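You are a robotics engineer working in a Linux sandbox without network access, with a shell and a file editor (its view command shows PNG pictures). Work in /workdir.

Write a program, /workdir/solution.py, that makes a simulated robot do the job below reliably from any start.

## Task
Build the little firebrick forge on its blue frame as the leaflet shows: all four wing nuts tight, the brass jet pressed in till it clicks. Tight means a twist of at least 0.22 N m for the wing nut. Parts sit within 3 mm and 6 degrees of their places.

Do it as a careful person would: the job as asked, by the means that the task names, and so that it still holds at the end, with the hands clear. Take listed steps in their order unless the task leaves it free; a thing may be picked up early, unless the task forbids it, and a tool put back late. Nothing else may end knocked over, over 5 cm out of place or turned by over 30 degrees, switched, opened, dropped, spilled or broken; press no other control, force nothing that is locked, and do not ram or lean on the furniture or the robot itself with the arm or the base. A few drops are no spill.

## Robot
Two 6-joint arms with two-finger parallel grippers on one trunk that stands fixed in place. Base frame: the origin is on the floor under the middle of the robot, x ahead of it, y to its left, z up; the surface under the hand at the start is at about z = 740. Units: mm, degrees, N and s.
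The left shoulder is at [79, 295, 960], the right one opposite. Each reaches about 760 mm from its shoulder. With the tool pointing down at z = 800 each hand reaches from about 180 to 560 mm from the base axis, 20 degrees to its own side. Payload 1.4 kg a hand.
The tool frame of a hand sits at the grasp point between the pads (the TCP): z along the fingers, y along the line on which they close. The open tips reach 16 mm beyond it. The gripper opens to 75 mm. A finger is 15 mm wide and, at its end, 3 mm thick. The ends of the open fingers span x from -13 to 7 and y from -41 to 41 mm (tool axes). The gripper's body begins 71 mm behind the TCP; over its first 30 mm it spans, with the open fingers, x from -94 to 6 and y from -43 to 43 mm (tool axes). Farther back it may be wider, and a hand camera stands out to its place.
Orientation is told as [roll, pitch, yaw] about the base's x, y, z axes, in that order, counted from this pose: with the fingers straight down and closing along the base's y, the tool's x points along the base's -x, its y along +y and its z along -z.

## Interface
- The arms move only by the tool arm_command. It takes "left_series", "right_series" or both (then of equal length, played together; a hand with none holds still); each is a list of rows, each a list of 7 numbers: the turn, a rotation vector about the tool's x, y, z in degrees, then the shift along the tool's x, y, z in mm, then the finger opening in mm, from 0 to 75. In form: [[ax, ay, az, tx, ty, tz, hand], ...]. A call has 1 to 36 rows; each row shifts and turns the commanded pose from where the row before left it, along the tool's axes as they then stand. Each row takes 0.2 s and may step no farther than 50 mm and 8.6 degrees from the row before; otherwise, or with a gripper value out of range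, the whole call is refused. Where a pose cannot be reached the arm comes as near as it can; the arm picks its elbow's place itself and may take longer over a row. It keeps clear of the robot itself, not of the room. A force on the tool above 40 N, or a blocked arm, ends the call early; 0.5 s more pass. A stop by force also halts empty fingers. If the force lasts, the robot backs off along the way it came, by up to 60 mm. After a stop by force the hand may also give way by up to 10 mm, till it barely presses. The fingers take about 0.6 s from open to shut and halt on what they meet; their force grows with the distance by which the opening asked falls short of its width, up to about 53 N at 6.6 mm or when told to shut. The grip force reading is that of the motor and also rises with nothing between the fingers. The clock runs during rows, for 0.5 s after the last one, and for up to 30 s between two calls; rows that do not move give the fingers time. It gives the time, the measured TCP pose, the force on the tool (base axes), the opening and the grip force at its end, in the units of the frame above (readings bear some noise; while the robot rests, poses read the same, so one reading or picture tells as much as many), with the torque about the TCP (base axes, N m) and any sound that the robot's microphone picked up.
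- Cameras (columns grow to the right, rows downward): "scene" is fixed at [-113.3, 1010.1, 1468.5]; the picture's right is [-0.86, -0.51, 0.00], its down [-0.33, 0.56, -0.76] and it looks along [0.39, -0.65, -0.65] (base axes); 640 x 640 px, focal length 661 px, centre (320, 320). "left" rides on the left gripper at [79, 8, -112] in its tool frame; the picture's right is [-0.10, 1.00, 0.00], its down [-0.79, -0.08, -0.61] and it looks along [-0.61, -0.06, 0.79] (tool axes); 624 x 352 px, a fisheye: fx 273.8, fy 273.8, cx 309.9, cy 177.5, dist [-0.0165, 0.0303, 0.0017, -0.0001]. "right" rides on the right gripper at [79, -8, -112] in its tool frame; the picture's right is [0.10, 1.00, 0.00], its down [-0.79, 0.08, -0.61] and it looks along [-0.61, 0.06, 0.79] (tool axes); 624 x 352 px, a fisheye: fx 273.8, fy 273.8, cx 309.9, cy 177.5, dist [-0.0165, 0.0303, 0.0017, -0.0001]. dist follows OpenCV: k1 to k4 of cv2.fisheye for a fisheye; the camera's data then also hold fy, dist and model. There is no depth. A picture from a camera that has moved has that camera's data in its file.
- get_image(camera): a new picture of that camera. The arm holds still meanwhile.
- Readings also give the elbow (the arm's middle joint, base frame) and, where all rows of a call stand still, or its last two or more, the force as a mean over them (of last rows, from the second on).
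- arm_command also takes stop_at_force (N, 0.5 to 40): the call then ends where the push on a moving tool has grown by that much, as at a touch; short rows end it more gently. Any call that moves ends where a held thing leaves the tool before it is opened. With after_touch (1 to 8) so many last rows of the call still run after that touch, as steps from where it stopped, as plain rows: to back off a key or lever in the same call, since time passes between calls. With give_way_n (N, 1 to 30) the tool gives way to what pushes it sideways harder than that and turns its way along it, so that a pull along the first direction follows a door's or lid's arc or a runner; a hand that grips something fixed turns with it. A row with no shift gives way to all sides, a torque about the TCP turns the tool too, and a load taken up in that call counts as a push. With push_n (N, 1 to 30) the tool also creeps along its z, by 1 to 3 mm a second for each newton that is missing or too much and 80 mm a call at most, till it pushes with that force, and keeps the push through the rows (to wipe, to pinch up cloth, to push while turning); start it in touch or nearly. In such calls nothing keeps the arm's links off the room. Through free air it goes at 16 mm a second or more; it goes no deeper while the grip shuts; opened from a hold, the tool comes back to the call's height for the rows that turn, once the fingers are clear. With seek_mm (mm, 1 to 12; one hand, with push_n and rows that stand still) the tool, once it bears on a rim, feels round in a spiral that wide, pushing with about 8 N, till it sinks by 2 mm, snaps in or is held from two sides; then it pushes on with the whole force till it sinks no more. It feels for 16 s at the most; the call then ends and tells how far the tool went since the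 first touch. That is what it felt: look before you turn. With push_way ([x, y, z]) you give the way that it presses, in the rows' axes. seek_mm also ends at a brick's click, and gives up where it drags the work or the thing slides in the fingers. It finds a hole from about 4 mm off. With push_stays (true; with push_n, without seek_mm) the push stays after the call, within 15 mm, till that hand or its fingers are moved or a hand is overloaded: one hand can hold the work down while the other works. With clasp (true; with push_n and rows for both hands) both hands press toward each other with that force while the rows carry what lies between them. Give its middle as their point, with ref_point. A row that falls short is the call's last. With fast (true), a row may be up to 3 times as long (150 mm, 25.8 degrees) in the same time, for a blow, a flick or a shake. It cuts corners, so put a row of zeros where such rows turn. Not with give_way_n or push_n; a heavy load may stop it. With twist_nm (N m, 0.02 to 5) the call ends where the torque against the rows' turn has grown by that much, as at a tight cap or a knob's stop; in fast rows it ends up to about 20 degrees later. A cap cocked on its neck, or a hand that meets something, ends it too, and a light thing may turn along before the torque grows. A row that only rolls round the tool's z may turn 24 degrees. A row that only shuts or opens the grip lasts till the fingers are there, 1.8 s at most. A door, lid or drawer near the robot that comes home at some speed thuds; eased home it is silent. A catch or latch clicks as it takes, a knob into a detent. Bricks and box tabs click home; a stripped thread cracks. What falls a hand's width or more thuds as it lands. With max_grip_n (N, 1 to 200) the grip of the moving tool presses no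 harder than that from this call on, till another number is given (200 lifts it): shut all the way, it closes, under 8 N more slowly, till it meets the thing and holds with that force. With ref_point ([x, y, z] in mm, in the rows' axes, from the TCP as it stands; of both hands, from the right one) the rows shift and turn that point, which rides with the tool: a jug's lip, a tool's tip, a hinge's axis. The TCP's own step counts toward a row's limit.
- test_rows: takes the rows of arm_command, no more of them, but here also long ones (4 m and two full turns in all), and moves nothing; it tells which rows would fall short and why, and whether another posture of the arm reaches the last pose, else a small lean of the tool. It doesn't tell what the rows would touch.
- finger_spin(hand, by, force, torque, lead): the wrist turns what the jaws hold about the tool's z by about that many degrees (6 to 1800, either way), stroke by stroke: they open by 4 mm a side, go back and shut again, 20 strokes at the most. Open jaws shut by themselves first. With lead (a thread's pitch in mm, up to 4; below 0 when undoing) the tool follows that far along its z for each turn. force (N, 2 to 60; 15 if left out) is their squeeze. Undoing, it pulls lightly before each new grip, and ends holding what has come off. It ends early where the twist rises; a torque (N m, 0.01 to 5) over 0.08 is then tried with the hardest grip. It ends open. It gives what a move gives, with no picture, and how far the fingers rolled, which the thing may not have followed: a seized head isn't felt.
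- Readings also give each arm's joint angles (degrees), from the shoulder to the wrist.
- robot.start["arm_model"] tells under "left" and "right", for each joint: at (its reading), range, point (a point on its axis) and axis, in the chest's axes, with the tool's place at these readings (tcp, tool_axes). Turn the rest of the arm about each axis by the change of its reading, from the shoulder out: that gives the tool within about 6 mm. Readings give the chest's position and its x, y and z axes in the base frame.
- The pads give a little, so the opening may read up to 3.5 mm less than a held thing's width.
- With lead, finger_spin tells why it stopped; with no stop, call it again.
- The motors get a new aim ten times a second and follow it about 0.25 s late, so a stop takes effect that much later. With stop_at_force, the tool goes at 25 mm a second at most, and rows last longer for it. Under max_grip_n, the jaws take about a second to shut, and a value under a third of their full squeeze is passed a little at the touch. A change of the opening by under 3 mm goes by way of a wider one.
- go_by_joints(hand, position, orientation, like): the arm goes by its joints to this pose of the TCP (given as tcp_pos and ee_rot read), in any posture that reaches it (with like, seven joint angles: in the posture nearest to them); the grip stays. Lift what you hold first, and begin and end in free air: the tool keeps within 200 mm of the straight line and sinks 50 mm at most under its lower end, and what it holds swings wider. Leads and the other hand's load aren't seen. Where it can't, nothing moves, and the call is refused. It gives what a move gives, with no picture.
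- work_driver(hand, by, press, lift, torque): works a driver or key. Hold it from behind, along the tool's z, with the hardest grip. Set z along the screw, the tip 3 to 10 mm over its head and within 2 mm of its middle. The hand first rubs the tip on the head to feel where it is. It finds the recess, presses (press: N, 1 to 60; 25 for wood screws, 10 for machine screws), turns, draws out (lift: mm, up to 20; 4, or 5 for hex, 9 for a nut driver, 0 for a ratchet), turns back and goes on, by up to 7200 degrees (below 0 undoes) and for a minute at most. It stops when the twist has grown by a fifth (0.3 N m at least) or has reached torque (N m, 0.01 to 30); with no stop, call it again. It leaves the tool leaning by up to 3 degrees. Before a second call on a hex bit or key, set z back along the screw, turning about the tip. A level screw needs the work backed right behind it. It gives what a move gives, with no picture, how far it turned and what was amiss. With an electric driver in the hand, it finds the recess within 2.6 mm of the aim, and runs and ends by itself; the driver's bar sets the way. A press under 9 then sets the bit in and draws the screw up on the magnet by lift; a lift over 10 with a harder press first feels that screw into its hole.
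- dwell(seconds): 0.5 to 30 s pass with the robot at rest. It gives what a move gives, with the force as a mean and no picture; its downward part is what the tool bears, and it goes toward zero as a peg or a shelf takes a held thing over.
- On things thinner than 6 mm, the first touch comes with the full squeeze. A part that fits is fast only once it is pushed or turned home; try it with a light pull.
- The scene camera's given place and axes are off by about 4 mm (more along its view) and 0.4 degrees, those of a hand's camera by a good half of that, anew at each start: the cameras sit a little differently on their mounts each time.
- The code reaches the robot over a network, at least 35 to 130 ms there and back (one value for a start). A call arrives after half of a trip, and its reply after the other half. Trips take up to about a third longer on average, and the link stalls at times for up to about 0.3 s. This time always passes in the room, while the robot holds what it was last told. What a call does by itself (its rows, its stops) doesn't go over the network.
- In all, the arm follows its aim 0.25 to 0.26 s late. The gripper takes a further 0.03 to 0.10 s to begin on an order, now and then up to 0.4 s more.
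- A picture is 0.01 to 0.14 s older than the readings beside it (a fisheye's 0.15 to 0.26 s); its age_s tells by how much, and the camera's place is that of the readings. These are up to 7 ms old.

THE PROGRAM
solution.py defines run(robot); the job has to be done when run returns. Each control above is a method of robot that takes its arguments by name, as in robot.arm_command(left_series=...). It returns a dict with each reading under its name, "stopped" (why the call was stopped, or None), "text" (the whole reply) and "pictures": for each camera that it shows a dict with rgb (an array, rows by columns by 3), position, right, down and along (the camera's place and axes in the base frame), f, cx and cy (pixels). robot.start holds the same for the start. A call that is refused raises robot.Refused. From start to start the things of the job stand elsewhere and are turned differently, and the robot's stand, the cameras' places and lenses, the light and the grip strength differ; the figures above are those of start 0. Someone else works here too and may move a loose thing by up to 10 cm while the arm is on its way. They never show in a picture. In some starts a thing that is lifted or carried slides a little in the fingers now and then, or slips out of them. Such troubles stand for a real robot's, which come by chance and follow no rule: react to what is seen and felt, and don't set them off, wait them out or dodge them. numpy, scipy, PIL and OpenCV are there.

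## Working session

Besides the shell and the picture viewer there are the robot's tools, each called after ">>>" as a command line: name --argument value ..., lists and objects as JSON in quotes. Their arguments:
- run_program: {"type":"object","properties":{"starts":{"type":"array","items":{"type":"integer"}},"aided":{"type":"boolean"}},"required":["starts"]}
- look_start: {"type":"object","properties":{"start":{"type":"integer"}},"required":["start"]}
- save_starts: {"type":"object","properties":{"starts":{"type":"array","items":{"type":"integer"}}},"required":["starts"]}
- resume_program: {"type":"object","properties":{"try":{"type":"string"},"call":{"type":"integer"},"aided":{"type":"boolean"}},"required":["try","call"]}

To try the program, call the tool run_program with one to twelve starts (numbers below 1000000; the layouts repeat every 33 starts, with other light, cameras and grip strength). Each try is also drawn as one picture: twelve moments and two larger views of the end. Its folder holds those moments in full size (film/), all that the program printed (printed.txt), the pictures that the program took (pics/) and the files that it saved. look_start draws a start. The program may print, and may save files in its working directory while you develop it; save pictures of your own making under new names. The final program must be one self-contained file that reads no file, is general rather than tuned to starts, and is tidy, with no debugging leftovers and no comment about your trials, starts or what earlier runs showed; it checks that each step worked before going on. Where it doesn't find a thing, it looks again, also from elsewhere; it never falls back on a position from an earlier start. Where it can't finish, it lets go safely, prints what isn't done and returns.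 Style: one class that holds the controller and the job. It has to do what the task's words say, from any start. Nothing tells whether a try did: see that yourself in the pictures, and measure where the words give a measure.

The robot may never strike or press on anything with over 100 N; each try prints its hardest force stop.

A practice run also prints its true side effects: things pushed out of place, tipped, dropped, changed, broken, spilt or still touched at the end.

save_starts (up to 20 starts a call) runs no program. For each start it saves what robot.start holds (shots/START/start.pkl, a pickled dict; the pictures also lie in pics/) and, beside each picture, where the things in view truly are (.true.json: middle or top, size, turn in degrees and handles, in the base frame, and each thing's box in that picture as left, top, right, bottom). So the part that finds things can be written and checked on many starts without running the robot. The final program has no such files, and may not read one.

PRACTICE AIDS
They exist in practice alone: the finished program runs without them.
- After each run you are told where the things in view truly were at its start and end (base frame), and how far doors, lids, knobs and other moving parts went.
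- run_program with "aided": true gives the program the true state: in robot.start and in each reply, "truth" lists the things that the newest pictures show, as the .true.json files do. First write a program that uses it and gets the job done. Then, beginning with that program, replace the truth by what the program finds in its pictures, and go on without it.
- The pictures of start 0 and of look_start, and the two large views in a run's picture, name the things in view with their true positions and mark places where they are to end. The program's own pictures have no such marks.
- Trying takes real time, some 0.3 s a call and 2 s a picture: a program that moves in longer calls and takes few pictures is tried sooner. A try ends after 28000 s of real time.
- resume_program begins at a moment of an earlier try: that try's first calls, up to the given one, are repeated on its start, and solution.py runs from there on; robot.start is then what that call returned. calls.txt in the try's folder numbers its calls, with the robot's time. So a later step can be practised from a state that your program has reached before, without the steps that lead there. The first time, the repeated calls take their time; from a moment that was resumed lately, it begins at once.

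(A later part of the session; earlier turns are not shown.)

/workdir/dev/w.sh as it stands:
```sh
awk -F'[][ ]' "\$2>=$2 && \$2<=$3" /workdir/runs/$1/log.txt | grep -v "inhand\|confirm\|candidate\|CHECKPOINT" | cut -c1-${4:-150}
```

```bash
cd /workdir; cat src/f_find.py
```

```text
    # ------------------------------------------------------------ finding

    def of_kind(self, *kinds):
        return [thing for thing in self.things if thing.kind in kinds]

    def missing(self, *kinds):
        return sum(COUNTS[kind] for kind in kinds) - len(self.of_kind(*kinds))

    def remember(self):
        return (self.covariance.copy(), [arm.errors.copy() for arm in self.arms],
                {thing: thing.pose for thing in self.things})

    def recall(self, memory):
        covariance, errors, poses = memory
        self.covariance, self.things = covariance.copy(), list(poses)
        for thing in poses:
            thing.pose = poses[thing]
        for arm, kept in zip(self.arms, errors):
            arm.errors = kept.copy()
            self.refresh(arm)

    def revisit(self, views):
        """Goes through earlier views, with the arms in the filter as they stood for each."""
        now = Record(reply=self.reply, aims=[arm.aim for arm in self.arms])
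        for view in [*views, now]:
            for arm, aim in zip(self.arms, view.aims):
                arm.aim = aim
            self.take_readings(view.reply)
            if view is not now:
                yield view
                self.place_view(view)

    def sight_all(self, view):
        """Fits everything in the view: the largest first, and last what may have moved."""
        def rank(thing):
            away = norm(self.where(thing)[:3, 3] - view.camera[:3, 3])
            return thing.doubt.any(), away / SHAPES[thing.kind].radius

        log = []  # dev
        for thing in sorted(self.things, key=rank):
            held = thing.parent in self.arms
            if held and thing.parent is not view.arm:
                continue
            before = self.remember() if thing.doubt.any() else None
            fit = self.sight(view, thing, thing.doubt + held * SLIP / 50)
            if fit and not fit.good and fit.count > 40:
                fit = self.sight(view, thing, SLIP if held else SHOVE + thing.doubt,
                                 .7 if thing in self.built and not before else .6)
                log.append('~')  # dev
            swung = thing.doubt[0, 0] >= SLIP[0, 0] / 4 if held else before and thing.kind == 'nut'
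            if swung and fit and fit.met < .66 and fit.count > 40:
                fit = self.second_guess(view, thing, before, max(fit.met + .08, .64)) or fit
                log.append('?')  # dev
            thing.fit = fit
            if fit and (fit.good or fit.count > 25):
                thing.misses = 0 if fit.good else thing.misses + (fit.filled < .6)
                if before or held or not fit.good or thing.kind == 'frame':  # dev
                    log.append('%s%s %d %.2f %.2f' % (thing.kind, '' if fit.good else '!', fit.count, fit.met, fit.filled))  # dev
            thing.doubt *= not (held or fit and fit.good)
        self.trace('  see', *log)

    def second_guess(self, view, thing, before, enough):
        """Tries a poorly fitting thing as if it had swung in the fingers or turned on the spot."""
        pose, pad = before[2][thing], shift(z=10)
        if thing.parent in self.arms:
            poses = pad @ turn('y', [-42, -28, -14, 0, 14, 28, 42]) @ inverse(pad) @ pose
            return self.best_fit(view, thing, poses, SLIP / 2, enough, before)
        poses = pose @ turn('z', np.arange(0, 180, 22.5))
        return self.best_fit(view, thing, poses, thing.doubt + spread(0, 0, 0, 10), enough, before)

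    def best_fit(self, view, thing, poses, doubt, enough, before):
        """Fits a thing from each of the poses and learns from the best fit, if that is enough."""
        best, kept = None, self.remember()
        for pose in poses:
            self.recall(before)
            thing.pose = pose
            fit = self.sight(view, thing, doubt, enough)
            if fit and fit.good:
                best, kept, enough = fit, self.remember(), fit.met
        self.recall(kept)
        return best

    def put_as_seen(self, view, thing, pose):
        """Takes a thing to be about where it shows in the view, wherever that truly is."""
        size, tipped_over = SHAPES[thing.kind].radius, lean(pose) > .01
        self.put(thing, pose, spread(60, .05 + tipped_over * size / 20, .03 + 4 * tipped_over,
                                     250 / size + 2))
        camera, G = self.camera(view.arm)
        M = inverse(camera) @ pose
        ray = unit(inverse(M)[:3, 3])
        self.learn(self.gain(thing) - adjoint(inverse(M)) @ G,
                   np.pad(np.eye(3) - np.outer(ray, ray), (0, 3)) / (2 + size / 40) ** 2, np.zeros(6))

    def confirm(self, thing, poses, views, belief=0.):
        """Tries the thing at each of the poses and keeps the one that the views bear out best."""
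        before, best, enough = self.remember(), None, .5
        for pose in poses:
            middle, fits = apply(pose, SHAPES[thing.kind].centre), []
            showing = [view for view in views if in_picture(
                view.lens, project(view.lens, apply(inverse(view.camera), middle)))]
            showing.sort(key=lambda view: norm(view.camera[:3, 3] - middle))
            for view in self.revisit(showing[:7]):
                if not fits:
                    self.put_as_seen(view, thing, pose)
                fits.append(self.sight(view, thing))
            met = ((sum(fit.met * fit.count for fit in fits if fit and fit.good) + 30 * belief)
                   / (sum(fit.count for fit in fits if fit) + 30))
            self.trace('confirm', thing.kind, pose[:2, 3], '%.2f' % met)
            if met > enough:
                best, enough = self.remember(), met
            self.recall(before)
        self.recall(best or before)
        return enough if best else 0

    def mask(self, views, *but):
        for view in views:
            view.free = uncovered(view, [(form, T, grow + 3)
                                         for form, T, grow in self.blockers(view, *but)])

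    def top(self, thing):
        """The height of the face of a thing on which another can come to lie."""
        form = SHAPES[thing.kind]
        if thing.kind in ('frame', 'rest'):
            return self.where(thing)[2, 3] + form.solids[0, 2]
        return apply(self.where(thing), form.hull)[:, 2].max()

    def candidates(self, kind, views, points, stance):
        """Poses at which a thing of this kind seems to be, the likeliest first."""
        form = SHAPES[kind]
        score, yaws = match(views, form, stance, points)
        borne = (self.table_margin(points) >= 8) & (points[..., 2] < TABLE_Z + 5)

        def covered(form, pose, margin):
            level = points * (1, 1, 0) + apply(pose, form.middles[0]) * EZ
            return distance(form.solids[:1], apply(inverse(pose), level)) < margin

        for thing in self.things:
            rise = self.top(thing) - points[0, 0, 2]
            if rise > -5:
                area = covered(SHAPES[thing.kind], self.where(thing), 5)
                score[area] *= rise < 5
                borne |= area
        score *= borne
        while score.max() > .22:
            k = np.unravel_index(score.argmax(), score.shape)
            pose = shift(*points[k]) @ turn('z', yaws[k]) @ stance
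            self.trace('candidate', kind, pose[:2, 3], yaws[k], '%.2f' % score.max())
            yield pose, score.max()
            score[covered(form, pose, 18)] = score[k] = 0

    def whole_table(self):
        return grid((self.table.front - 30, self.table.back),
                    (self.table.right, self.table.left + 30))

    def find_frame(self):
        """Finds the frame with each arm in turn, which takes the worst errors out of both."""
        frame = self.frame = self.add_thing('frame', np.eye(4), 0 * PICTURE_NOISE)
        points, blue = grid((150, 850), (-400, 500)), list(COLOURS).index('blue')
        for arm in self.arms:
            views = sorted((view for view in self.views if view.arm is arm),
                           key=lambda view: -(CHANCES[blue, view.tones] > .97).sum())
            self.mask(views, frame)
            before, tries = self.remember(), []
            for count, wrist in itertools.product((1, 3), (0, 1.2, -1.2, 2.2, -2.2)):
                self.recall(before)
                arm.errors += wrist * ERROR_CAUSES[:, 3]
                placed = list(self.revisit(views[:5]))
                score, yaws = match(placed[:count], SHAPES['frame'], np.eye(4), points)
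                k = np.unravel_index(score.argmax(), score.shape)
                poses = shift(*points[k]) @ turn('z', yaws[k] + np.arange(0, 360, 90))
                tries.append((self.confirm(frame, poses, placed), self.remember()))
                if tries[-1][0] > .74:
                    break
            met, best = max(tries, key=lambda found: found[0])
            if not met:
                self.things.remove(frame)
                return False
            self.recall(best)
        for view in self.revisit(self.views):
            self.sight(view, frame)
        return True

    def find_table(self):
        """Finds the table's front edge, and its right end, where a wall stands."""
        points = grid((100, 650), (-850, 400))[::-1, ::-1]
        self.mask(self.views)
        wood = chart(self.views, 0, points)
        xs, ys = points[:, 0, 0], points[0, :, 1]
        front = end_of_wood(xs[xs < 450], np.percentile(wood[xs < 450][:, ys > -450], 75, 1))
        right = end_of_wood(ys[ys < -300], np.percentile(wood[xs > front][:, ys < -300], 75, 0))
        self.table = Record(front=front, back=front + TABLE_DEPTH,
                            right=right, left=right + TABLE_LENGTH)

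    def find_leaflet(self):
        """Finds the sloping board by its rim, which is pale on its inner side only."""
        form, pale = SHAPES['leaflet'], list(COLOURS).index('pale')
        rim = form.edges[::16, :3]
        inward = 12 * unit(np.cross(form.edges[::16, 3:6], 1.7 * EX - EZ))
        x, y, yaw = np.mgrid[480:self.table.back - 150:12, -100:650:12, -10:11:5].reshape(3, -1)
        poses = shift(x, y, TABLE_Z) @ turn('z', yaw)
        score = (chart(self.views, pale, apply(poses, rim + inward))
                 - .7 * chart(self.views, pale, apply(poses, rim - inward))).mean(1)
        leaflet = self.add_thing('leaflet', poses[score.argmax()], spread(15, .05, .03, 4))
        self.confirm(leaflet, poses[np.argsort(-score)[:3]], self.views)

    def is_bored(self, pose, views):
        spots = apply(pose, grid((-9, 10), (-9, 10)) * (1, 1, 0) + 32 * EZ)
        shades = []
        for view in views:
            local = apply(inverse(view.camera), np.vstack(
                [spots + along * pose[:3, 0] for along in (0, -35, 35)]))
            pixels = project(view.lens, local)
            hole, *beside = sample(view.rgb, pixels).reshape(3, -1).mean(1)
            if sample(view.free, pixels / 4).min() > .5:
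                shades.append(hole / np.mean(beside))
        return bool(shades and np.median(shades) < .85)

    def find(self, kind, views, points):
        """Looks in the views for the things of a kind whose places are not known."""
        kinds = ('flat', 'bored') if kind in ('flat', 'bored') else (kind,)
        if not self.missing(*kinds):
            return
        self.mask(views)
        stance = shift(*-SHAPES[kind].centre[:2], 14 * (kind == 'pipe'))
        for pose, score in itertools.islice(self.candidates(kind, views, points, stance),
                                            self.missing(*kinds) + 4):
            name = kinds[len(kinds) > 1 and self.is_bored(pose, views)]
            if self.missing(name):
                thing = self.add_thing(name, pose, 0 * PICTURE_NOISE)
                if not self.confirm(thing, [pose], views, 1.25 * score):
                    self.lose(thing)
            if not self.missing(*kinds):
                break

    def tumble(self, kind, views, pose):
        """The pose near this one, at any height and slant, that a part's colour bears out best."""
        form, count = SHAPES[kind], 600
        inner, poses = .9 * (form.hull - form.centre), pose[None] @ shift(*form.centre)
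        near = [t for t in self.things
                if norm((self.where(t) - pose)[:3, 3]) < SHAPES[t.kind].radius + 160]
        for size in np.geomspace(30, 2, 12):
            x, y, z, *spin = self.dice.normal(0, size, (6, count))
            poses = shift(x, y, z) @ poses[np.arange(count) % len(poses)]
            for axis, angle in zip('xyz', spin):
                poses = poses @ turn(axis, .7 * angle)
            points = apply(poses, inner)
            room = np.min([points[..., 2] - TABLE_Z, *(distance(
                SHAPES[t.kind].solids, apply(inverse(self.where(t)), points)) for t in near)], (0, 2))
            score = chart(views, form.colours[0], points).mean(1) - np.abs(room - 2) / 60
            poses = poses[np.argsort(-score)[:30]]
        same = np.vstack([poses[0] @ turn('x', flip) @ turn('z', np.arange(0, 360, form.period or 2))
                          for flip in (0, 180 * (kind not in ('nozzle', 'bell', 'jet')))])
        likeness = np.max([same[:, 2, :3] @ hold.stance[2, :3] for hold in all_holds(kind)], 0)
        return same[likeness.argmax()] @ shift(*-form.centre)

    def guesses(self, kind, views, points, count, leaning):
        """Poses in which a part may stand, lie or also lean at the likeliest of these points."""
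        form, tumbled = SHAPES[kind], [np.zeros(3)]
        for hold in all_holds(kind):
            for pose, _ in itertools.islice(self.candidates(kind, views, points, hold.stance), count):
                if kind == 'flat' and self.missing('bored') and self.is_bored(pose, views):
                    continue
                middle = apply(pose, form.centre)
                yaws = np.arange(0, 360 if lean(pose) else form.period or 1,
                                 45 if form.radius < 45 else 90 if kind == 'frame' else 360)
                yield from shift(*middle) @ turn('z', yaws) @ shift(*-middle) @ pose
                if leaning and kind != 'nut' and (form.period or norm(tumbled - middle).min() > 20):
                    tumbled.append(middle)
                    yield self.tumble(kind, views, pose)

    def odd_guesses(self, kind, views, spot):
        """Poses in which a part may lean on, or lie on top of, the things around a spot."""
        bearers = [thing for thing in self.of_kind('frame', 'rest', 'bar', *BRICKS)
                   if norm(self.where(thing)[:2, 3] - spot[:2]) < 260]
        self.mask(views, *(thing for thing in bearers
                           if SHAPES[thing.kind].colours[0] != SHAPES[kind].colours[0]))
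        yield from self.guesses(kind, views, grid(*spot[:2, None] + (-220, 220)), 1, True)
        while bearers:
            top = self.top(bearers[0])
            level = [thing for thing in bearers if abs(self.top(thing) - top) < 5]
            corners = np.vstack([apply(self.where(t), SHAPES[t.kind].hull) for t in level])[:, :2]
            points = grid(*zip(corners.min(0) - 30, corners.max(0) + 30)) + (top - TABLE_Z) * EZ
            yield from self.guesses(kind, views, points, 1, True)
            bearers = [thing for thing in bearers if thing not in level]

    def find_fallen(self, kind, views, spot, enough):
        """Looks in the views for a thing around a spot: on the bare table first."""
        self.mask(views)
        poses = list(self.guesses(kind, views, grid(*spot[:2, None] + (-220, 220)), 2, False))
        if kind not in HOLDS:
            return self.adopt(kind, poses, views, enough)
        return (self.adopt(kind, poses, views, max(enough, .66 if kind in ('nut', 'nozzle') else .72))
                or self.adopt(kind, [*poses, *self.odd_guesses(kind, views, spot)], views, enough))

    def adopt(self, kind, poses, views, enough):
        """Takes a missing thing to be at the best of these poses, if enough of its edges are met."""
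        before = self.remember()
        thing = self.add_thing(kind, np.eye(4), 0 * PICTURE_NOISE)
        met = self.confirm(thing, poses, views, .5)
        self.trace('FOUND' if met >= enough else 'best', kind, self.where(thing)[:3, 3], lean(self.where(thing)), met, len(poses))
        if met < enough:
            self.recall(before)
            return None
        self.level(thing, TABLE_Z)
        return thing

    def trace(self, *words):
        pass

    def checkpoint(self, name):
        pass
```

```bash
cd /workdir; for d in runs/04[345]_start* runs/047_start* runs/049_start*; do echo -n "$d: "; grep -h "confirm jet" $d/*.txt 2>/dev/null | head -3 | sed 's/.*confirm jet//' | tr '\n' ';'; echo; done; cat dev/x_full.py; cat dev/mk.py; ls dev
```

```text
runs/043_start66:  [346.  32.] 0.87;
runs/043_start67:  [ 307. -403.] 0.90;
runs/043_start68:  [ 232. -148.] 0.90;
runs/043_start69:  [265.  86.] 0.90;
runs/043_start70:  [ 343. -430.] 0.88;
runs/043_start71:  [202. 134.] 0.58;
runs/043_start72:  [ 358. -181.] 0.91;
runs/043_start73:  [ 220. -139.] 0.89;
runs/043_start74:  [349. -88.] 0.88;
runs/043_start75:  [ 328. -343.] 0.90;
runs/043_start76:  [ 415. -148.] 0.89;
runs/044_start77:  [ 550. -475.] 0.89;
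runs/044_start78:  [ 547. -193.] 0.90;
runs/044_start79:  [ 412. -175.] 0.88;
runs/044_start80:  [ 238. -124.] 0.87;
runs/044_start81:  [238.  38.] 0.90;
runs/044_start82:  [ 208. -118.] 0.87;
runs/044_start83:  [307.  -4.] 0.87;
runs/044_start84:  [ 241. -316.] 0.76;
runs/044_start85:  [ 448. -403.] 0.86;
runs/044_start86:  [ 625. -400.] 0.93;
runs/044_start87:  [289. -34.] 0.90;
runs/045_start88:  [ 376. -163.] 0.91;
runs/045_start89:  [ 379. -451.] 0.88;
runs/045_start90:  [ 472. -451.] 0.87;
runs/045_start91:  [ 283. -151.] 0.89;
runs/045_start92:  [ 460. -187.] 0.90;
runs/045_start93:  [ 214. -115.] 0.85;
runs/045_start94:  [ 199. -160.] 0.92;
runs/045_start95:  [ 280. -232.] 0.92;
runs/045_start96:  [ 190. -121.] 0.94;
runs/045_start97:  [385. -64.] 0.89;
runs/045_start98:  [238. -46.] 0.90;
runs/047_start102:  [265.  86.] 0.91;
runs/047_start105:  [ 358. -178.] 0.89;
runs/047_start110:  [ 550. -475.] 0.90;
runs/047_start113:  [ 238. -124.] 0.88;
runs/047_start119:  [ 622. -400.] 0.89;
runs/047_start127:  [ 202. -160.] 0.91; [240.2  30.4] 0.68;
runs/049_start139:  [ 220. -139.] 0.86;
runs/049_start141:  [ 328. -343.] 0.91;
runs/049_start142:  [ 415. -148.] 0.90;
runs/049_start148:  [ 208. -118.] 0.92;
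runs/049_start151:  [ 448. -403.] 0.86;
runs/049_start158:  [ 460. -187.] 0.90;
runs/049_start160:  [ 202. -160.] 0.86; [ 203.  -164.5] 0.58; [ 210.9 -174.5] 0.33;
runs/049_start162:  [ 190. -121.] 0.93;
runs/049_start163:  [385. -67.] 0.89;
runs/049_start165:  [343.  32.] 0.89;
runs/049_start166:  [ 307. -403.] 0.88;
runs/049_start170:  [202. 131.] 0.47; [201. 124.] 0.52; [203.6 125.5] 0.40;
LIMIT, SETBACKS, WATCH = 7500, 10, False
def run(robot):
    b=begin(robot); b.robot.limit=time.time()+LIMIT
    back=b.back_off; n=[0]
    def back_off():
        n[0]+=1
        if n[0]>SETBACKS: raise SystemError('setbacks')
        back()
    Dev.back_off=lambda s: back_off()
    if WATCH:
        def screw_down(s,nut,final):
            ForgeBuilder.screw_down(s,nut,final)
            s.robot.get_image(camera='scene')
            for _ in range(4): s.robot.dwell(seconds=4)
        Dev.screw_down=screw_down
    try:
        b.work(); b.checkpoint('end'); b.finish()
    except Exception as e:
        traceback.print_exc(file=b.robot.log); b.robot.log.flush(); print('CRASH',repr(e))
    b.robot.limit+=999; b.robot.get_image(camera='scene')
# usage: mk.py script.py  -> solution.py = src + harness + script
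import sys,glob
s=''.join(open(f).read() for f in sorted(glob.glob('/workdir/src/*.py')))+open('/workdir/dev/harness.py').read()+open(sys.argv[1]).read()
compile(s,'solution.py','exec'); open('/workdir/solution.py','w').write(s)
__pycache__
dr.py
ed.py
ex.py
ex2.py
fake.py
ff.py
final.py
free.py
gr.py
harness.py
hist.py
kin.py
lg.sh
lib.py
map.py
mk.py
nuts.py
ov.py
pfit.py
pk.py
plot.py
refit.py
shapefit.py
sim.py
sim2.py
sims.sh
survey_rec.py
tr.py
tr2.py
trk.py
view.py
vis0.py
w.sh
x_a.py
x_b.py
x_drop.py
x_fine.py
x_fric.py
x_full.py
x_lim.py
x_ramp.py
x_tw.py
```

```bash
cd /workdir; ls runs/049_start170 | head -40; sh dev/w.sh 049_start170 0 120 200 | grep -v "candidate\|confirm\|  see" | head -90; cat dev/sim.py
```

```text
calls.txt
ck_0.pkl
ck_1007.pkl
ck_154.pkl
ck_173.pkl
ck_186.pkl
ck_196.pkl
ck_21.pkl
ck_295.pkl
ck_391.pkl
ck_497.pkl
ck_50.pkl
ck_615.pkl
ck_713.pkl
ck_818.pkl
ck_909.pkl
ff_1001.pkl
ff_204.pkl
ff_207.pkl
ff_209.pkl
ff_211.pkl
ff_213.pkl
ff_215.pkl
ff_217.pkl
ff_219.pkl
ff_222.pkl
ff_227.pkl
ff_230.pkl
ff_233.pkl
ff_236.pkl
ff_239.pkl
ff_242.pkl
ff_244.pkl
ff_246.pkl
ff_249.pkl
ff_251.pkl
ff_254.pkl
ff_257.pkl
ff_262.pkl
ff_264.pkl
[21 21] SEARCH short [592.  23. 740.]
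[24 50] SEARCH short [592.  23. 740.]
[27 58] FOUND short [619.8  11.7 740. ] 0.01 0.80 6
[29 61] SEARCH jet [202. 131. 740.]
[31 67] SEARCH jet [202. 131. 740.]
[34 76] best jet [202.8 121.3 740. ] 0.00 0.52 17
[34 76] FOUND jet [208.5 120.9 751.2] 0.44 0.83 38
[35 83]   excess [ 0.9 -0.1 -1.3  0.6  0.2 -0.9]
[36 84]   then [ 0.2 -0.1 -0.6  0.4  0.2 -0.3]
[38 88] SITE [440.  30.] 90.00 ['long', 'bell']
[38 88] PARK long [280. -20.] 24.91 0.03 -> 0.00
[38 88] PICK long left [459.1  29.6 792.3] tilt 10 [-0.7  0.  36. ] [-33.4  59.8  57.8  55.5   6.5  36. ]
[39 94]   excess [-0.2 -0.9  1.3 -0.5  0.1 -0.3]
[40 95]   then [-0.2 -0.7  0.5 -0.3  0.  -0.2]
[41 99]   excess [-2.9  1.4  0.4 -3.5 -3.7 -0.9]
[42 100]   then [-2.9  1.4  0.4 -3.5 -3.7 -0.9]
[43 100] SETBACK setting the frame up the long is not where it was
[50 105] LOST long 5 [461.9  30.3 740. ]
[53 112] SEARCH long [461.5  30.1 740. ]
[56 120] SEARCH long [461.5  30.1 740. ]
[59 129] best long [0. 0. 0.] 0.00 0 4
[59 129] best long [400.6  34.1 748.6] 25.74 0.63 8
[59 129] SEARCH long [551.5  30.1 740. ]
[61 138] FOUND long [402.8   8.5 740. ] 0.02 0.79 4
[64 146] SITE [440.  30.] 90.00 ['bell', 'long']
[64 146] PARK long [255. -20.] 22.74 0.07 -> 0.00
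[64 146] PICK long right [364.6   7.8 792.3] tilt 10 [36.7 -0.  36. ] [ 44.3  45.3  85.1  41.7  -6.3 -40.8]
[68 156]   settle 1 [ 1.8  1.4 -1.7] -0.29
[71 159]   settle 2 [-0.2 -0.4  0.6] 0.28
[72 161]   grip 37.70
[74 163] BRING [255. -20. 740.] [ 53.2  23.4 122.7  25.5   6.5  39.2]
[78 169]   settle 1 [1.6 1.7 1.6] 0.02
[82 173]   released 53.80
[83 173] PARK short [355. 530.] 22.63 0.18 -> 0.00
[83 173] PICK short left [604.2  21.3 792.8] tilt 37 [ 8.   0.  39.4] [-28.   68.   47.8  28.6   3.9   6.6]
[88 185]   settle 2 [-2.   0.  -3.2] 0.06
[92 188]   settle 2 [-0.8  0.2 -1.6] -0.03
[93 190]   grip 37.40
[95 191] BRING [355. 530. 740.] [ 45.   22.  131.6  -0.2 -23.7 -36. ]
[99 199]   settle 1 [1.8 2.1 2.5] 0.06
[103 204]   released 53.30
[104 204] PARK bell [ 455. -170.] 25.14 0.02 -> 0.00
[104 204] PICK bell right [410.1 -48.2 790.4] tilt 10 [-0.5 -0.4 34. ] [36.1 45.1 85.9 38.   0.9  5.3]
[108 211]   settle 1 [-0.9  0.7 -0.9] 0.17
[110 213]   settle 0 [-0.3  1.2 -0.6] 0.40
[112 217]   grip 46.00
[114 218] BRING [ 455. -170.  740.] [18.4 41.6 93.1 34.6  0.4  4.1]
[119 224]   settle 2 [-0.8  0.3  0.5] 0.11
# kinematic dry run of the planning: sim.py 'range(33)' [seed]
import sys; sys.path.insert(0,'/workdir/dev')
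from lib import *
import json,traceback,collections
def layout(s):
    L=[]
    for f in glob.glob(f'/workdir/shots/{s}/**/*.true.json',recursive=True):
        d=json.load(open(f)); d=d if isinstance(d,list) else d['things']
        for t in d:
            k=KIND.get(t['name'],'jet' if 'jet' in t['name'] else None)
            if k is None: continue
            T=truepose(t) if k!='jet' else shift(*t['centre'][:2],740)
            if not any(k==a and norm(T[:2,3]-B[:2,3])<5 for a,B in L): L.append((k,T))
    return L
FORMS = [PALM, CAMERA_ARM, *FINGERS.values(), *ARM_LINKS]
class Pk(pickle.Pickler):
    def persistent_id(s, o):
        if o is Record: return 'R'
        for k, f in enumerate(FORMS):
            if o is f: return k
class Un(pickle.Unpickler):
    def persistent_load(s, k): return Record if k == 'R' else FORMS[k]
class Sim(ForgeBuilder):
    def __init__(s,n,seed=0):
        st=pickle.load(open(f'/workdir/shots/{n}/start.pkl','rb')); ForgeBuilder.__init__(s,Record(start=st,Refused=KeyboardInterrupt))
        s.log=[]; s.nrows=0
        f=sorted(glob.glob(f'/workdir/runs/04[345]_start{n+66}/ck_2*.pkl'))[-1]
        s.__dict__.update(Un(open(f,'rb')).load())
        s.kit=list(s.things)
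        rng=np.random.default_rng(n+100*seed)
        if seed:
            for a in s.arms: a.errors=USUAL_ERRORS+ERROR_CAUSES@rng.normal(size=30); s.refresh(a)
    def trace(s,*w):
        s.log.append(' '.join('%.1f'%x if isinstance(x,float) else str(x) for x in w))
    def play(s,orders,**k):
        for a,rows in orders.items():
            if rows[-1] is a.q: rows=[a.q+a.lag]
            a.aim=forward(a.base,rows[-1]); q=np.array(rows[-1]); a.q=q+s.load_torques(a,q)/STIFFNESS; a.lag=q-a.q
            a.opening=max(a.grip,a.held.hold.width if a.held else 0); s.refresh(a)
        s.nrows+=max(len(r) for r in orders.values())+3
        return True
    def goto(s,a,T):
        q=s.order(a,s.posture(a,T)[0]); s.play({a:[q]})
    def settle(s,a,goal,*x,**k): s.goto(a,goal); return 0
    def anchor(s,a): pass
    def sight_nut(s,a,nut): nut.pose=shift(*nut.pose[:2,3],151)
    def turn_nut(s,*a): pass
    def click_in(s,a,p): pass
    def shove(s,a,row,half,axis,sign,goal): [setattr(r,'pose',s.built[r].pose.copy()) for r in row]; s.goto(a,goal)
    def observe(s,*a,**k): return True
    def check_grip(s,a): a.opening=a.held.hold.width
    def square_up(s,t,o): ForgeBuilder.square_up(s,t,t.hold.width)
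    def sink(s,a,target,h,f): s.straight_rows(a,s.tool_for(a,target,h[-1])); s.goto(a,s.tool_for(a,target,0))
    def relax(s,a): pass
    def lose(s,t):
        P=s.where(t); c=apply(P,SHAPES[t.kind].centre); H=[HOLDS[t.kind],*FALLEN.get(t.kind,())]
        Ps=P@HOLDS[t.kind].headings if SHAPES[t.kind].period else P@turn('z',np.arange(360))
        h,P=max(((h,Q) for h in H for Q in Ps),key=lambda x:x[0].stance[2,:3]@x[1][2,:3])
        t.pose=shift(*c[:2],740)@turn('z',heading(P@inverse(h.stance)))@h.stance
    def search(s,*a): pass
    def level(s,*a): pass
    def seat(s,a,p): s.goto(a,s.tool_for(a,s.target(p))); a.held.pose=inverse(a.tool)@s.aligned(a.held,s.target(p))
    def carry(s,*a):
        ForgeBuilder.carry(s,*a)
    def move_frame(s,site):
        p=s.play
        def play(o,**k):
            r=p(o,**k)
            for a in o: a.opening=max(a.opening,7)
            return r
        s.play=play
        try: ForgeBuilder.move_frame(s,site)
        finally: del s.play
if __name__=='__main__':
  for n in eval(sys.argv[1]):
    t0=time.time(); b=Sim(n,int(sys.argv[2]) if len(sys.argv)>2 else 0); msg='ok'
    try:
        b.prepare_site(); b.views=[Record(lens=make_lens(b.robot.start['pictures']['left']))]
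        for p in b.places:
            b.build(p)
            if p.kind=='long':
                w=list(b.built)[-1]
                for d in (3,-3):
                    w.pose=shift(0,d)@w.pose
                    if not b.push(w,1): msg+=' nowallpush%d'%d; w.pose=p.pose.copy()
        b.review()
        bored=b.support('nozzle')
        for d in (3,-3):
            bored.pose=shift(d)@bored.pose
            if not b.push(bored,0): msg+=' nopush'
        for a in b.arms: b.go_home(a)
    except Setback as e: msg=f'{e} @{[f.name for f in traceback.extract_tb(e.__traceback__)][1:]} '+[l for l in b.log if l[0]!=' '][-1][:70]
    if 'ok' not in msg[:2]: Pk(open(f'/workdir/tmp/fail_{n}.pkl','wb')).dump({k:v for k,v in b.__dict__.items() if k not in ('robot','views')})
    print(n,b.frame.pose[:2,3].round(),round(heading(b.frame.pose)),len(b.built),msg,'parks',[l.split()[1] for l in b.log if l.startswith(('PARK','RAKE'))],'turn',[l.split()[3]+'/'+l.split()[5] for l in b.log if l.startswith('TURN')],'push',[l.split()[7] if 'inf' not in l else 'X' for l in b.log if l.startswith('PUSH')],'%.0fs'%(time.time()-t0),flush=True)
    if os.environ.get('V'): print('\n'.join(l for l in b.log if l[0]!=' '))
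```

```bash
cd /workdir; python dev/ov.py 049_start170 1 2 43 46 49 2>&1 | tail -3; python dev/tr.py 049_start170 '[38,43,49]' | cut -c1-600; sed -n 36,50p runs/049_start170/calls.txt | cut -c1-200; cat tmp/t71.py
```

```text
38 88 [480.0, 174.0] 91.0 
43 100 [481.0, 173.0] 90.0 
49 105 [481.0, 173.0] 90.0 
36 84.1 s go_by_joints
37 88.5 s arm_command
38 88.6 s get_image
39 94.5 s arm_command
40 95.2 s go_by_joints
41 98.8 s arm_command
42 99.6 s go_by_joints
43 99.6 s get_image
44 100.6 s go_by_joints
45 101.4 s arm_command
46 103.1 s arm_command
47 103.2 s get_image
48 104.1 s go_by_joints
49 104.9 s arm_command
50 104.9 s get_image
import sys; sys.path.insert(0,'/workdir/dev')
from sim import *
np.set_printoptions(precision=1,suppress=True,linewidth=170)
b=Sim(31); b.__dict__.update(Un(open('/workdir/runs/049_start163/ck_21.pkl','rb')).load())
for t in b.things: t.freedom=np.ones(6)
r=b.route
def route(arm,goal,partner=True):
    w=r(arm,goal,partner); print(arm.hand); 
    for q in w: print(q,b.tool_at(arm,q)[:3,3])
    if arm.hand=='left':
        rows=np.array(b.rows_along(arm,w,45)); T=b.tool_at(arm,rows)
        print(len(rows)); print(np.c_[T[:,:3,3],b.clearance(arm,T,arm.opening,b.obstacles(arm),None,60.)][-12:])
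        print(apply(b.frame.pose,np.c_[STUDS,[164]*4])); sys.exit()
    return w
b.route=route
long=min(b.of_kind('long'),key=lambda t:norm(t.pose[:2,3]-(460,24)))
b.park(long)
```

View /workdir/tmp/m.png

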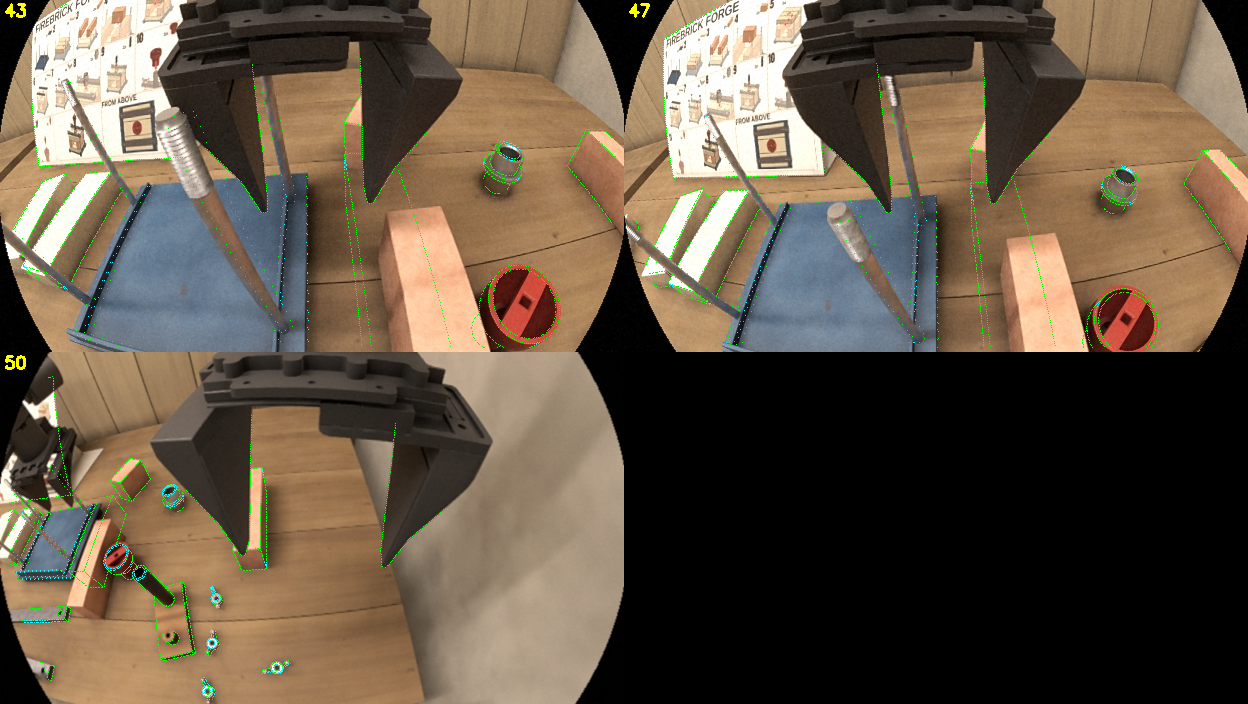

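```bash
cd /workdir; python tmp/t71.py; grep -n "def eased" -A22 src/*.py; grep -n "def line" -A12 src/*.py
```

```text
right
[  6.6  10.3  92.1  74.2   0.3 -76.7] [ 375.5 -219.7  993.2]
[-11.1   0.2 103.6  77.3  -1.1  -1.4] [ 280.1 -346.8  990. ]
left
[15.9 11.7 90.5 74.5 -0.4 71.9] [382.5 349.7 992.6]
[-34.3  40.6  53.5  63.4  10.1  34.2] [473.8  23.9 971.6]
[-34.5  51.2  66.7  46.5  10.2  34.3] [473.8  23.9 826.6]
20
[[479.6 152.8 985.9  60. ]
 [482.6 118.9 983.5  60. ]
 [482.6  83.6 980.7  57.9]
 [479.8  50.9 978.1  55.3]
 [476.7  30.6 976.4  60. ]
 [475.3  23.1 975.7  60. ]
 [476.5  22.3 967.   58.8]
 [479.2  20.5 942.9  45.6]
 [480.9  19.3 903.3  33.4]
 [479.6  20.2 863.5  17.8]
 [477.2  21.8 839.4  12.4]
 [476.1  22.6 830.7  11.9]]
[[476.5  90.8 904. ]
 [510.5 251.2 904. ]
 [368.9 113.6 904. ]
 [402.9 274.  904.1]]
src/a_geom.py:198:def eased(path, pace, least=2, swing=8.2):
src/a_geom.py-199-    """Joint angles for each row on a way through the path, with a soft start and end."""
src/a_geom.py-200-    poses = forward((0, 0, 0), path)
src/a_geom.py-201-    steps = np.array([step_between(A, B) for A, B in zip(poses, poses[1:])])
src/a_geom.py-202-    costs = np.r_[0, np.cumsum(np.maximum(norm(steps[:, :3]) / pace,
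src/a_geom.py-203-                                          norm(steps[:, 3:]) / DEG / min(pace / 2, swing)) + 1e-9)]
src/a_geom.py-204-    for rows in itertools.count(least):
src/a_geom.py-205-        speeds = np.minimum(np.minimum(np.arange(rows), np.arange(rows)[::-1]) * .35 + .2, 1)
src/a_geom.py-206-        if speeds.sum() > costs[-1]:
src/a_geom.py-207-            marks = np.cumsum(speeds) / speeds.sum() * costs[-1]
src/a_geom.py-208-            return np.array([np.interp(marks, costs, angles) for angles in np.transpose(path)]).T
src/a_geom.py-209-
src/a_geom.py-210-
src/a_geom.py-211-def cheapest_way(costs):
src/a_geom.py-212-    """The nodes on the cheapest way from node 0 to node 1, or None."""
src/a_geom.py-213-    left = np.where(np.arange(len(costs)) == 1, 0, np.inf)
src/a_geom.py-214-    for _ in range(5):
src/a_geom.py-215-        left = np.minimum(left, (costs + left).min(1))
src/a_geom.py-216-    way = [0]
src/a_geom.py-217-    while way[-1] != 1 and left[0] < np.inf:
src/a_geom.py-218-        way.append(int((costs[way[-1]] + left).argmin()))
src/a_geom.py-219-    return way if len(way) > 1 else None
src/a_geom.py:98:def line(A, B, pace=10.):
src/a_geom.py-99-    """Poses on the straight way from A (left out) to B, at most pace apart."""
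src/a_geom.py-100-    step = step_between(A, B)
src/a_geom.py-101-    n = int(max(norm(step[:3]), 250 * norm(step[3:])) / pace) + 1
src/a_geom.py-102-    return np.array([A @ motion(step * k / n) for k in range(1, n + 1)])
src/a_geom.py-103-
src/a_geom.py-104-
src/a_geom.py-105-def course(*corners):
src/a_geom.py-106-    """Shifts along a way that leads from nought through these corners."""
src/a_geom.py-107-    corners = shift(*np.transpose([(0, 0, 0), *corners]))
src/a_geom.py-108-    return np.vstack([corners[:1], *(line(A, B, 14.) for A, B in zip(corners, corners[1:]))])
src/a_geom.py-109-
src/a_geom.py-110-
```

```bash
cd /workdir; cat src/c_parts.py; grep -n "def hand_bodies" -A12 src/*.py
```

```text
# ---------------------------------------------------------------- the parts

# A tone is brightness, redness and blueness: logarithms, taken against the table's wood.
# A colour is how common it is, how much it scatters, and its tones from shade to full light.
COLOURS = {
    'wood': (4, 1, [(-1, .02, 0), (0, 0, 0), (.3, -.01, 0)]),
    'pale': (1, 1, [(-.4, -.07, .06), (.1, -.09, .09), (.9, -.16, .18), (.6, -.19, .25)]),
    'orange': (1, 1.1, [(-.7, .19, -.07), (-.3, .15, 0), (.3, .07, .07), (.75, .03, .11)]),
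    'blue': (1, 2, [(-1.2, -.4, .45), (-.2, -.42, .48), (.3, -.42, .48)]),
    'grey': (1, 1.1, [(-.8, -.06, .13), (-.1, -.13, .24), (.3, -.17, .29), (.9, -.19, .3)]),
    'red': (1, 3, [(-1.8, .68, 0), (0, .56, .15)]),
    'brass': (1, 2.2, [(-1, .22, -.75), (-.45, .12, -.6), (0, .05, -.42), (.7, -.06, -.35)]),
    'teak': (2, 1, [(-.6, .11, -.1), (-.1, .07, -.04), (.2, .06, -.04)]),
    'black': (1, 1.5, [(-2, 0, .1), (-1.2, .02, .08), (-.75, -.08, .2)]),
}
TABLE_Z, TABLE_DEPTH, TABLE_LENGTH = 740., 710., 1310.
PLATE_TOP, BAR_TOP, STUD_TOP = 20., 151., 164.
STUDS = [(x, y) for y in (55., -55.) for x in (82., -82.)]
WING = [(7, 0), (17.9, 12), (18.7, 14.6), (17.4, 17.1), (14.7, 17.8), (12.4, 16.5), (5.8, 9)]
WING_CUTS = np.array([(0, 5, 7), (9, 5.8, 15.2), (13, 9.3, 18.3), (17.1, 13.3, 17.4)])

# period: the turn after which a shape looks the same; heights: where its colour is looked for.
SHAPES = {
    'frame': shape(('blue', block((-95.2, 95.2), (-90.1, 90.1), (15.6, PLATE_TOP))
                    + block((76, 78.7), (-85.6, 85.6), (PLATE_TOP, 26.5))
                    + block((-78.7, -76), (-85.6, 85.6), (PLATE_TOP, 26.5))
                    + block((-77.5, 77.5), (84.2, 86.6), (PLATE_TOP, 38.8))),
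                   ('grey', [lathe((3.9, PLATE_TOP), (3.9, STUD_TOP), x=x, y=y)[0]
                             for x, y in STUDS]),
                   spacing=2., period=360, heights=(18, 35), weight=19),
    'leaflet': shape(('pale', block((-2.6, 154), (-211, 211), (0, 266.8), ((151.1, 154), (-211, 211)))),
                     outline=[[(0, -211.3, 4.7), (151, -211.3, 266.8), (151, 211.3, 266.8),
                               (0, 211.3, 4.7), (0, -211.3, 4.7)]], spacing=4., period=360),
    'flat': shape(('pale', cuboid(150.2, 55.3, 32)),
                  spacing=1.5, period=180, heights=(10, 30), weight=1.6),
    'bored': shape(('pale', cuboid(150.2, 55.4, 32)), marks=[circle(15.3, 32)],
                   spacing=1.5, period=180, heights=(10, 30), weight=1.5),
    'long': shape(('orange', cuboid(165, 38, 57)),
                  spacing=1.5, period=180, heights=(8, 54), weight=2.1),
    'short': shape(('orange', cuboid(70, 38, 56)),
                   spacing=1.5, period=180, heights=(8, 53), weight=.9),
    'bar': shape(('grey', cuboid(194.6, 24.7, 10)), marks=[circle(5, 10, 82), circle(5, 10, -82)],
                 spacing=1.5, period=180, heights=(7,), weight=3.6),
    'bell': shape(('red', lathe((14.8, 0), (14.8, 21), (24.9, 36), (24.9, 50.2))),
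                  marks=[circle(21.9, 50.2)], period=0, heights=(10, 46), weight=.5),
    'nozzle': shape(('grey', lathe((12.2, 0), (14.5, 2.5), (14.5, 23.6), (21, 23.6), (21, 27.7),
                                   (15.1, 27.7), (15.1, 46))),
                    outline=[circle(12.2, 0), circle(21, 23.6), circle(21, 27.7),
                             circle(15.1, 27.7), circle(15.1, 46), circle(11.6, 46)],
                    period=0, heights=(10, 26, 43), weight=1.),
    'pipe': shape(('black', lathe((10.5, 0), (10.5, 85))), marks=[circle(7.7, 85)],
                  period=0, heights=(8, 42, 77), weight=1.),
    'rest': shape(('teak', cuboid(110, 49.6, 12) + lathe((9, 12), (9, 28), x=-30)
                   + lathe((9, 12), (9, 28), x=30)), period=180, heights=(10,)),
    'jet': shape(('brass', lathe((1.2, 0), (3, 3.8), (3, 12.8), (6.9, 12.8), (7.4, 13.6),
                                 (7.4, 29.6), (6.9, 30.4), (3.6, 30.4), (4.3, 34.4), (4.3, 38.8),
                                 (3.4, 43.8))),
                 outline=[circle(1.2, 0), circle(6.9, 12.8), circle(6.9, 30.4), circle(3.6, 30.4),
                          circle(3.4, 43.8)],
                 spacing=.7, period=0, heights=(6, 21, 38), weight=.3),
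    'nut': shape(('grey', lathe((7.1, 0), (7.1, 9.1)) + [
        block(s * a[1:], (-1.6, 1.6), (a[0], b[0]), top=(s * b[1:], (-1.6, 1.6)))[0]
        for s in (1, -1) for a, b in zip(WING_CUTS, WING_CUTS[1:])]),
        outline=[circle(7.1, 0), circle(7.1, 9.1), circle(4.1, 9.1)]
        + [[(s * x, y, z) for x, z in WING] for s in (1, -1) for y in (1.6, -1.6)],
        spacing=.7, period=180, heights=(7.5, 14.5), weight=.15),
}
COUNTS = {kind: {'flat': 5, 'long': 2, 'bar': 2, 'nut': 4}.get(kind, 1) for kind in SHAPES}


def place(kind, x, y, z, depth, *entry, gap=0., turns=()):
    """A place in the frame's axes. A part comes in by the corners of entry, the last one first,
    and goes depth deep between guides, onto a stud or into a socket. A brick is set down gap
    beside its place, to leave room for a finger, and is then pushed home. Slack is how far off
    the part may seem, along and across, when it is let go."""
    slack = (1.2 + bool(depth), 2.8 if gap else 1.3) if kind in BRICKS else (4.5, 4.5)
    return Record(kind=kind, pose=shift(x, y, z) @ turn('z', 90 * (kind == 'long')), depth=depth,
                  entry=np.array(entry or [(0, 0, depth + 18)]), gap=gap, slack=np.array(slack),
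                  turns=turns, done=False)


def places(far):
    """The places in the leaflet's order; far is the side of the frame that is away from the robot."""
    return [place('flat', 0, 55, 20, 7, (0, -4, 13), (0, -42, 15)),
            place('flat', 0, 0, 20, 7, (0, -3, 14), (0, -3, 42), gap=-11),
            place('flat', 0, -55.5, 20, 7, (0, -3, 14), (0, -13, 42), gap=-11),
            place('long', 56.4, 0, 52, 0, (0, 0, 7), (-16, 0, 16)),
            place('long', -56.4, 0, 52, 0, (0, 0, 7), (16, 0, 16), (20, 0, 66)),
            place('short', 0, 63.5, 52, 57),
            place('flat', 0, 55.5 * far, 109, 0, (0, 0, 9), (0, -41 * far, 14)),
            place('bored', 0, 0, 109, 0, (0, 0, 9), (0, 0, 42), gap=-14 * far),
            place('flat', 0, -55.5 * far, 109, 0, (0, 0, 9), (0, -27 * far, 14), gap=-14 * far),
            place('bar', 0, 55 * far, 141, 23), place('bar', 0, -55 * far, 141, 23),
            *[place('nut', x, y, 157.5, 5.9, turns=NUT_TURNS[x < 0]) for x, y in STUDS],
            place('nozzle', 0, 0, 117.3, 23.7), place('pipe', 0, 0, 143, 20),
            place('bell', 0, 0, 210, 18), place('jet', 0, 0, 247.3, 12.8)]


BRICKS = ('flat', 'bored', 'long', 'short')
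SNUG, TIGHT = .32, .5     # N m, with a margin for the joints' friction
# A bar that is clamped at one end only tips up, so its first nut is just started, and the two are
# tightened together. Each turn: which nut, counted from the last, the most steps, and the torque.
NUT_TURNS = [[(-1, 72, SNUG)], [(-1, 999, SNUG), (-2, 999, TIGHT), (-1, 999, TIGHT)]]
RESTS_ON = {'nozzle': 'bored', 'pipe': 'nozzle', 'bell': 'pipe', 'jet': 'bell'}
FORGE = shape(('blue', cuboid(200, 180, 170) + lathe((25, 170), (25, 290))), spacing=3.)
SITE = shape(('blue', cuboid(200, 180, 170) + block((-78, 78), (-122, -90), (27, 100))), spacing=3.)

# Sections of a finger in the tool's axes: z, far x, near x, inner y, outer y.
FINGER = np.array([(-64, -94, 8, 2.8, 26), (-53, -94, 8, 2.8, 26), (-35.3, -54, 7.3, 2.8, 16.8),
                   (-12.3, -30.3, 6.8, .7, 7.7), (.7, -18, 6.5, -.1, 5.5), (16.5, -4.9, 6.2, 0, 2.9)])


def finger(side):
    cuts = FINGER * (1, 1, 1, side, side)
    solids = [block(a[1:3], a[3:], (a[0], b[0]), top=(b[1:3], b[3:]))[0]
              for a, b in zip(cuts, cuts[1:])]
    z, far, near, inner, outer = cuts[2:].T
    return shape(('black', solids), outline=[[*zip(far, inner, z), (near[-1], 0, z[-1]),
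                                              *np.c_[near, outer, z][::-1]]])


FINGERS = {side: finger(side) for side in (1, -1)}
PALM = shape(('black', block((-96, 12), (-45, 45), (-90, -62)) + lathe((30, -200), (30, -90), x=-44)),
             spacing=3.)
CAMERA_ARM = shape(('black', block((-16, 72), (-12, 12), (-127, -117))
                    + block((72, 97), (-19, 19), (-133, -109))), spacing=3.)
ARM_LINKS = [shape(('black', solids), spacing=10.) for solids in (
    lathe((45, -90), (45, 300)),
    block((-45, 280), (-40, 40), (-35, 100)),
    block((-35, 95), (-40, 40), (-110, 35)))]
CAMERA = {'left': motion([79.3, 7.6, -111.3, *np.radians([-28.44, -31.38, 91.78])]),
          'right': motion([79.3, -7.6, -111.3, *np.radians([-30.56, -27.72, 81.11])])}
# The trunk, with the margin that the robot keeps off it.
TRUNK = shape(('black', block((-110, 176), (-464, 464), (770, 859)) + lathe((70, 848), (90, 1500), x=-20)
               + [lathe((42, 848), (60, 1020), x=60, y=y)[0] for y in (300, -300)]), spacing=30.)
SLAB = shape(('wood', block((-2e3, 2e3), (-2e3, 2e3), (-2e3, 0))), spacing=1e3)

FINGERTIP = np.array([.6, 0, 16.5])


def holds(width, rise, heights, tilts, alongs=(0,), every=180, deepest=99.):
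    """Ways to hold a part: where the fingertips are on it, and how the hand leans."""
    height, tilt, along = np.array(list(itertools.product(heights, tilts, alongs)), float).T
    poses = (shift(along + np.minimum(.135 * (tilt - 15), deepest), 0,
                   height + 5.6 * np.abs(np.sin(tilt * DEG)))
             @ turn('y', -tilt) @ DOWN @ shift(*-FINGERTIP))
    return Record(width=width, least=width - 5, most=width + 4, wide=min(3.3 * width, 75),
                  rise=rise, way=course(rise * EZ), stance=np.eye(4), goals=[np.eye(4)],
                  poses=poses, headings=turn('z', np.arange(0, 360, every)),
                  merits=-((tilt - 15) / 22) ** 2 - (along / 25) ** 2 - (height - heights[0]) / 4)


def resting(kind, pose):
    """The pose of a part that is turned like this and rests on the origin."""
    form = SHAPES[kind]
    pose = shift(*-apply(pose, form.centre)) @ pose
    return shift(z=-apply(pose, np.vstack([form.hull, form.edges[:, :3]]))[:, 2].min()) @ pose


def tipped(kind, axis, angle):
    return resting(kind, turn(axis, angle) @ turn('z', 90 * (kind == 'nut')))


def fallen(kind, axis, angle, goals, width, height, alongs=(0,)):
    """Ways to hold a part that lies tipped by an angle. Let go at one of the goal angles, it falls
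    upright or nearer to it."""
    hold = holds(width, 34, (height,), range(-33, 55, 7), alongs)
    hold.stance, hold.least, hold.most, hold.wide = tipped(kind, axis, angle), 5, 72, min(4 * width, 75)
    hold.goals = [tipped(kind, axis, goal) for goal in (*goals, angle)]
    spot = shift(np.mean(alongs))
    hold.poses = np.vstack([inverse(hold.stance) @ spot @ T @ inverse(spot) @ hold.poses
                            for T in hold.headings])
    hold.merits, hold.headings = np.tile(hold.merits / 3, 2), hold.headings[:1]
    return hold


def alike(kind, target):
    """All poses of a part that do as well as the target pose; on a stud, a nut may stand any way."""
    on_stud = kind == 'nut' and target[2, 3] > TABLE_Z + BAR_TOP
    return target @ HOLDS['stud' if on_stud else kind].headings


BRICK_TILTS, BRICK_SPOTS = range(-26, 65, 9), (-64, -48, -36, -24, -12, 0, 16, 32)
ROUND_TILTS = (-27, -18, -9, 0, 10, 20, 28, 36, 44, 52, 60, 68)
HOLDS = {
    'flat': holds(55, 30, (16, 22.5), BRICK_TILTS, BRICK_SPOTS),
    'bored': holds(55, 30, (16,), BRICK_TILTS, BRICK_SPOTS),
    'long': holds(38, 34, (35, 43), BRICK_TILTS, BRICK_SPOTS),
    'short': holds(38, 32, (36, 42), BRICK_TILTS, (-22, -11, 0, 12)),
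    'bar': holds(24.7, 26, (3.2,), range(-24, 41, 8), (0, -14, -28)),
    'nut': holds(14, 32, (2.8,), (-26, -18, -11, -4, 4, 14, 22, 30, 38, 45, 50, 53.5)),
    'wings': holds(50, 28, (4.5,), (6, 14, 22, 30, 40), every=7.5),
    'push': holds(0, 34, (-12,), BRICK_TILTS, (5, -22, 28)),
    'stud': holds(8, 46, (132,), ROUND_TILTS, every=20),
    'nozzle': holds(30, 32, (33.5,), ROUND_TILTS, every=20),
    'pipe': holds(21, 46, (55,), ROUND_TILTS, every=20),
    'bell': holds(49.8, 34, (33,), ROUND_TILTS, every=20),
    'jet': holds(15, 44, (20,), (*ROUND_TILTS, 76), every=20, deepest=2.9),
}
FALLEN = {
    'flat': [fallen('flat', 'x', 90, (22, 40), 32, 38, (-40, -20, 0, 20, 40))],
    'bored': [fallen('bored', 'x', 90, (22, 40), 32, 38, (-30, 30))],
    'long': [fallen('long', 'x', 90, (21, 26), 57, 24, (-40, -20, 0, 20, 40))],
    'short': [fallen('short', 'x', 90, (21, 26), 56, 24), fallen('short', 'y', 90, (0, 25), 38, 45)],
    'nut': [fallen('nut', 'y', 90, (15, 30), 37, 1.7, (6,)),
            fallen('nut', 'y', 123, (43, 65), 37, 1.7, (5,))],
    'nozzle': [fallen('nozzle', 'y', 73, (0, 12), 42, 13, (2,)),
               fallen('nozzle', 'y', 108, (12, 20, 60), 42, 13, (2,)),
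               fallen('nozzle', 'y', 180, (95, 108), 42, 13)],
    'pipe': [fallen('pipe', 'y', 90, (0,), 21, 3, (10, 25))],
    'bell': [fallen('bell', 'y', 74, (0, 10), 49.8, 17, (17,)),
             fallen('bell', 'y', 180, (95, 115), 29.6, 34)],
    'jet': [fallen('jet', 'y', -90, (), 15, 1.9)],
}


def all_holds(kind):
    return [HOLDS['stud' if kind == 'frame' else kind], *FALLEN.get(kind, ())]
src/e_filter.py:193:    def hand_bodies(tool, opening):
src/e_filter.py-194-        return [(PALM, tool)] + [(FINGERS[s], tool @ shift(y=s * opening / 2)) for s in FINGERS]
src/e_filter.py-195-
src/e_filter.py-196-    def arm_bodies(self, arm):
src/e_filter.py-197-        """The shapes that an arm is made of, each with its pose."""
src/e_filter.py-198-        return (self.hand_bodies(arm.tool, arm.opening) + [(CAMERA_ARM, arm.tool)]
src/e_filter.py-199-                + list(zip(ARM_LINKS, link_poses(arm.base, arm.q)[1:4])))
src/e_filter.py-200-
src/e_filter.py-201-    def make_view(self, arm, picture):
src/e_filter.py-202-        """A picture together with the robot's state and the colours as against the table's."""
src/e_filter.py-203-        camera = self.camera(arm)[0]
src/e_filter.py-204-        view = Record(arm=arm, rgb=np.ascontiguousarray(picture['rgb']), lens=make_lens(picture),
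src/e_filter.py-205-                      reply=self.reply, aims=[a.aim for a in self.arms])
```

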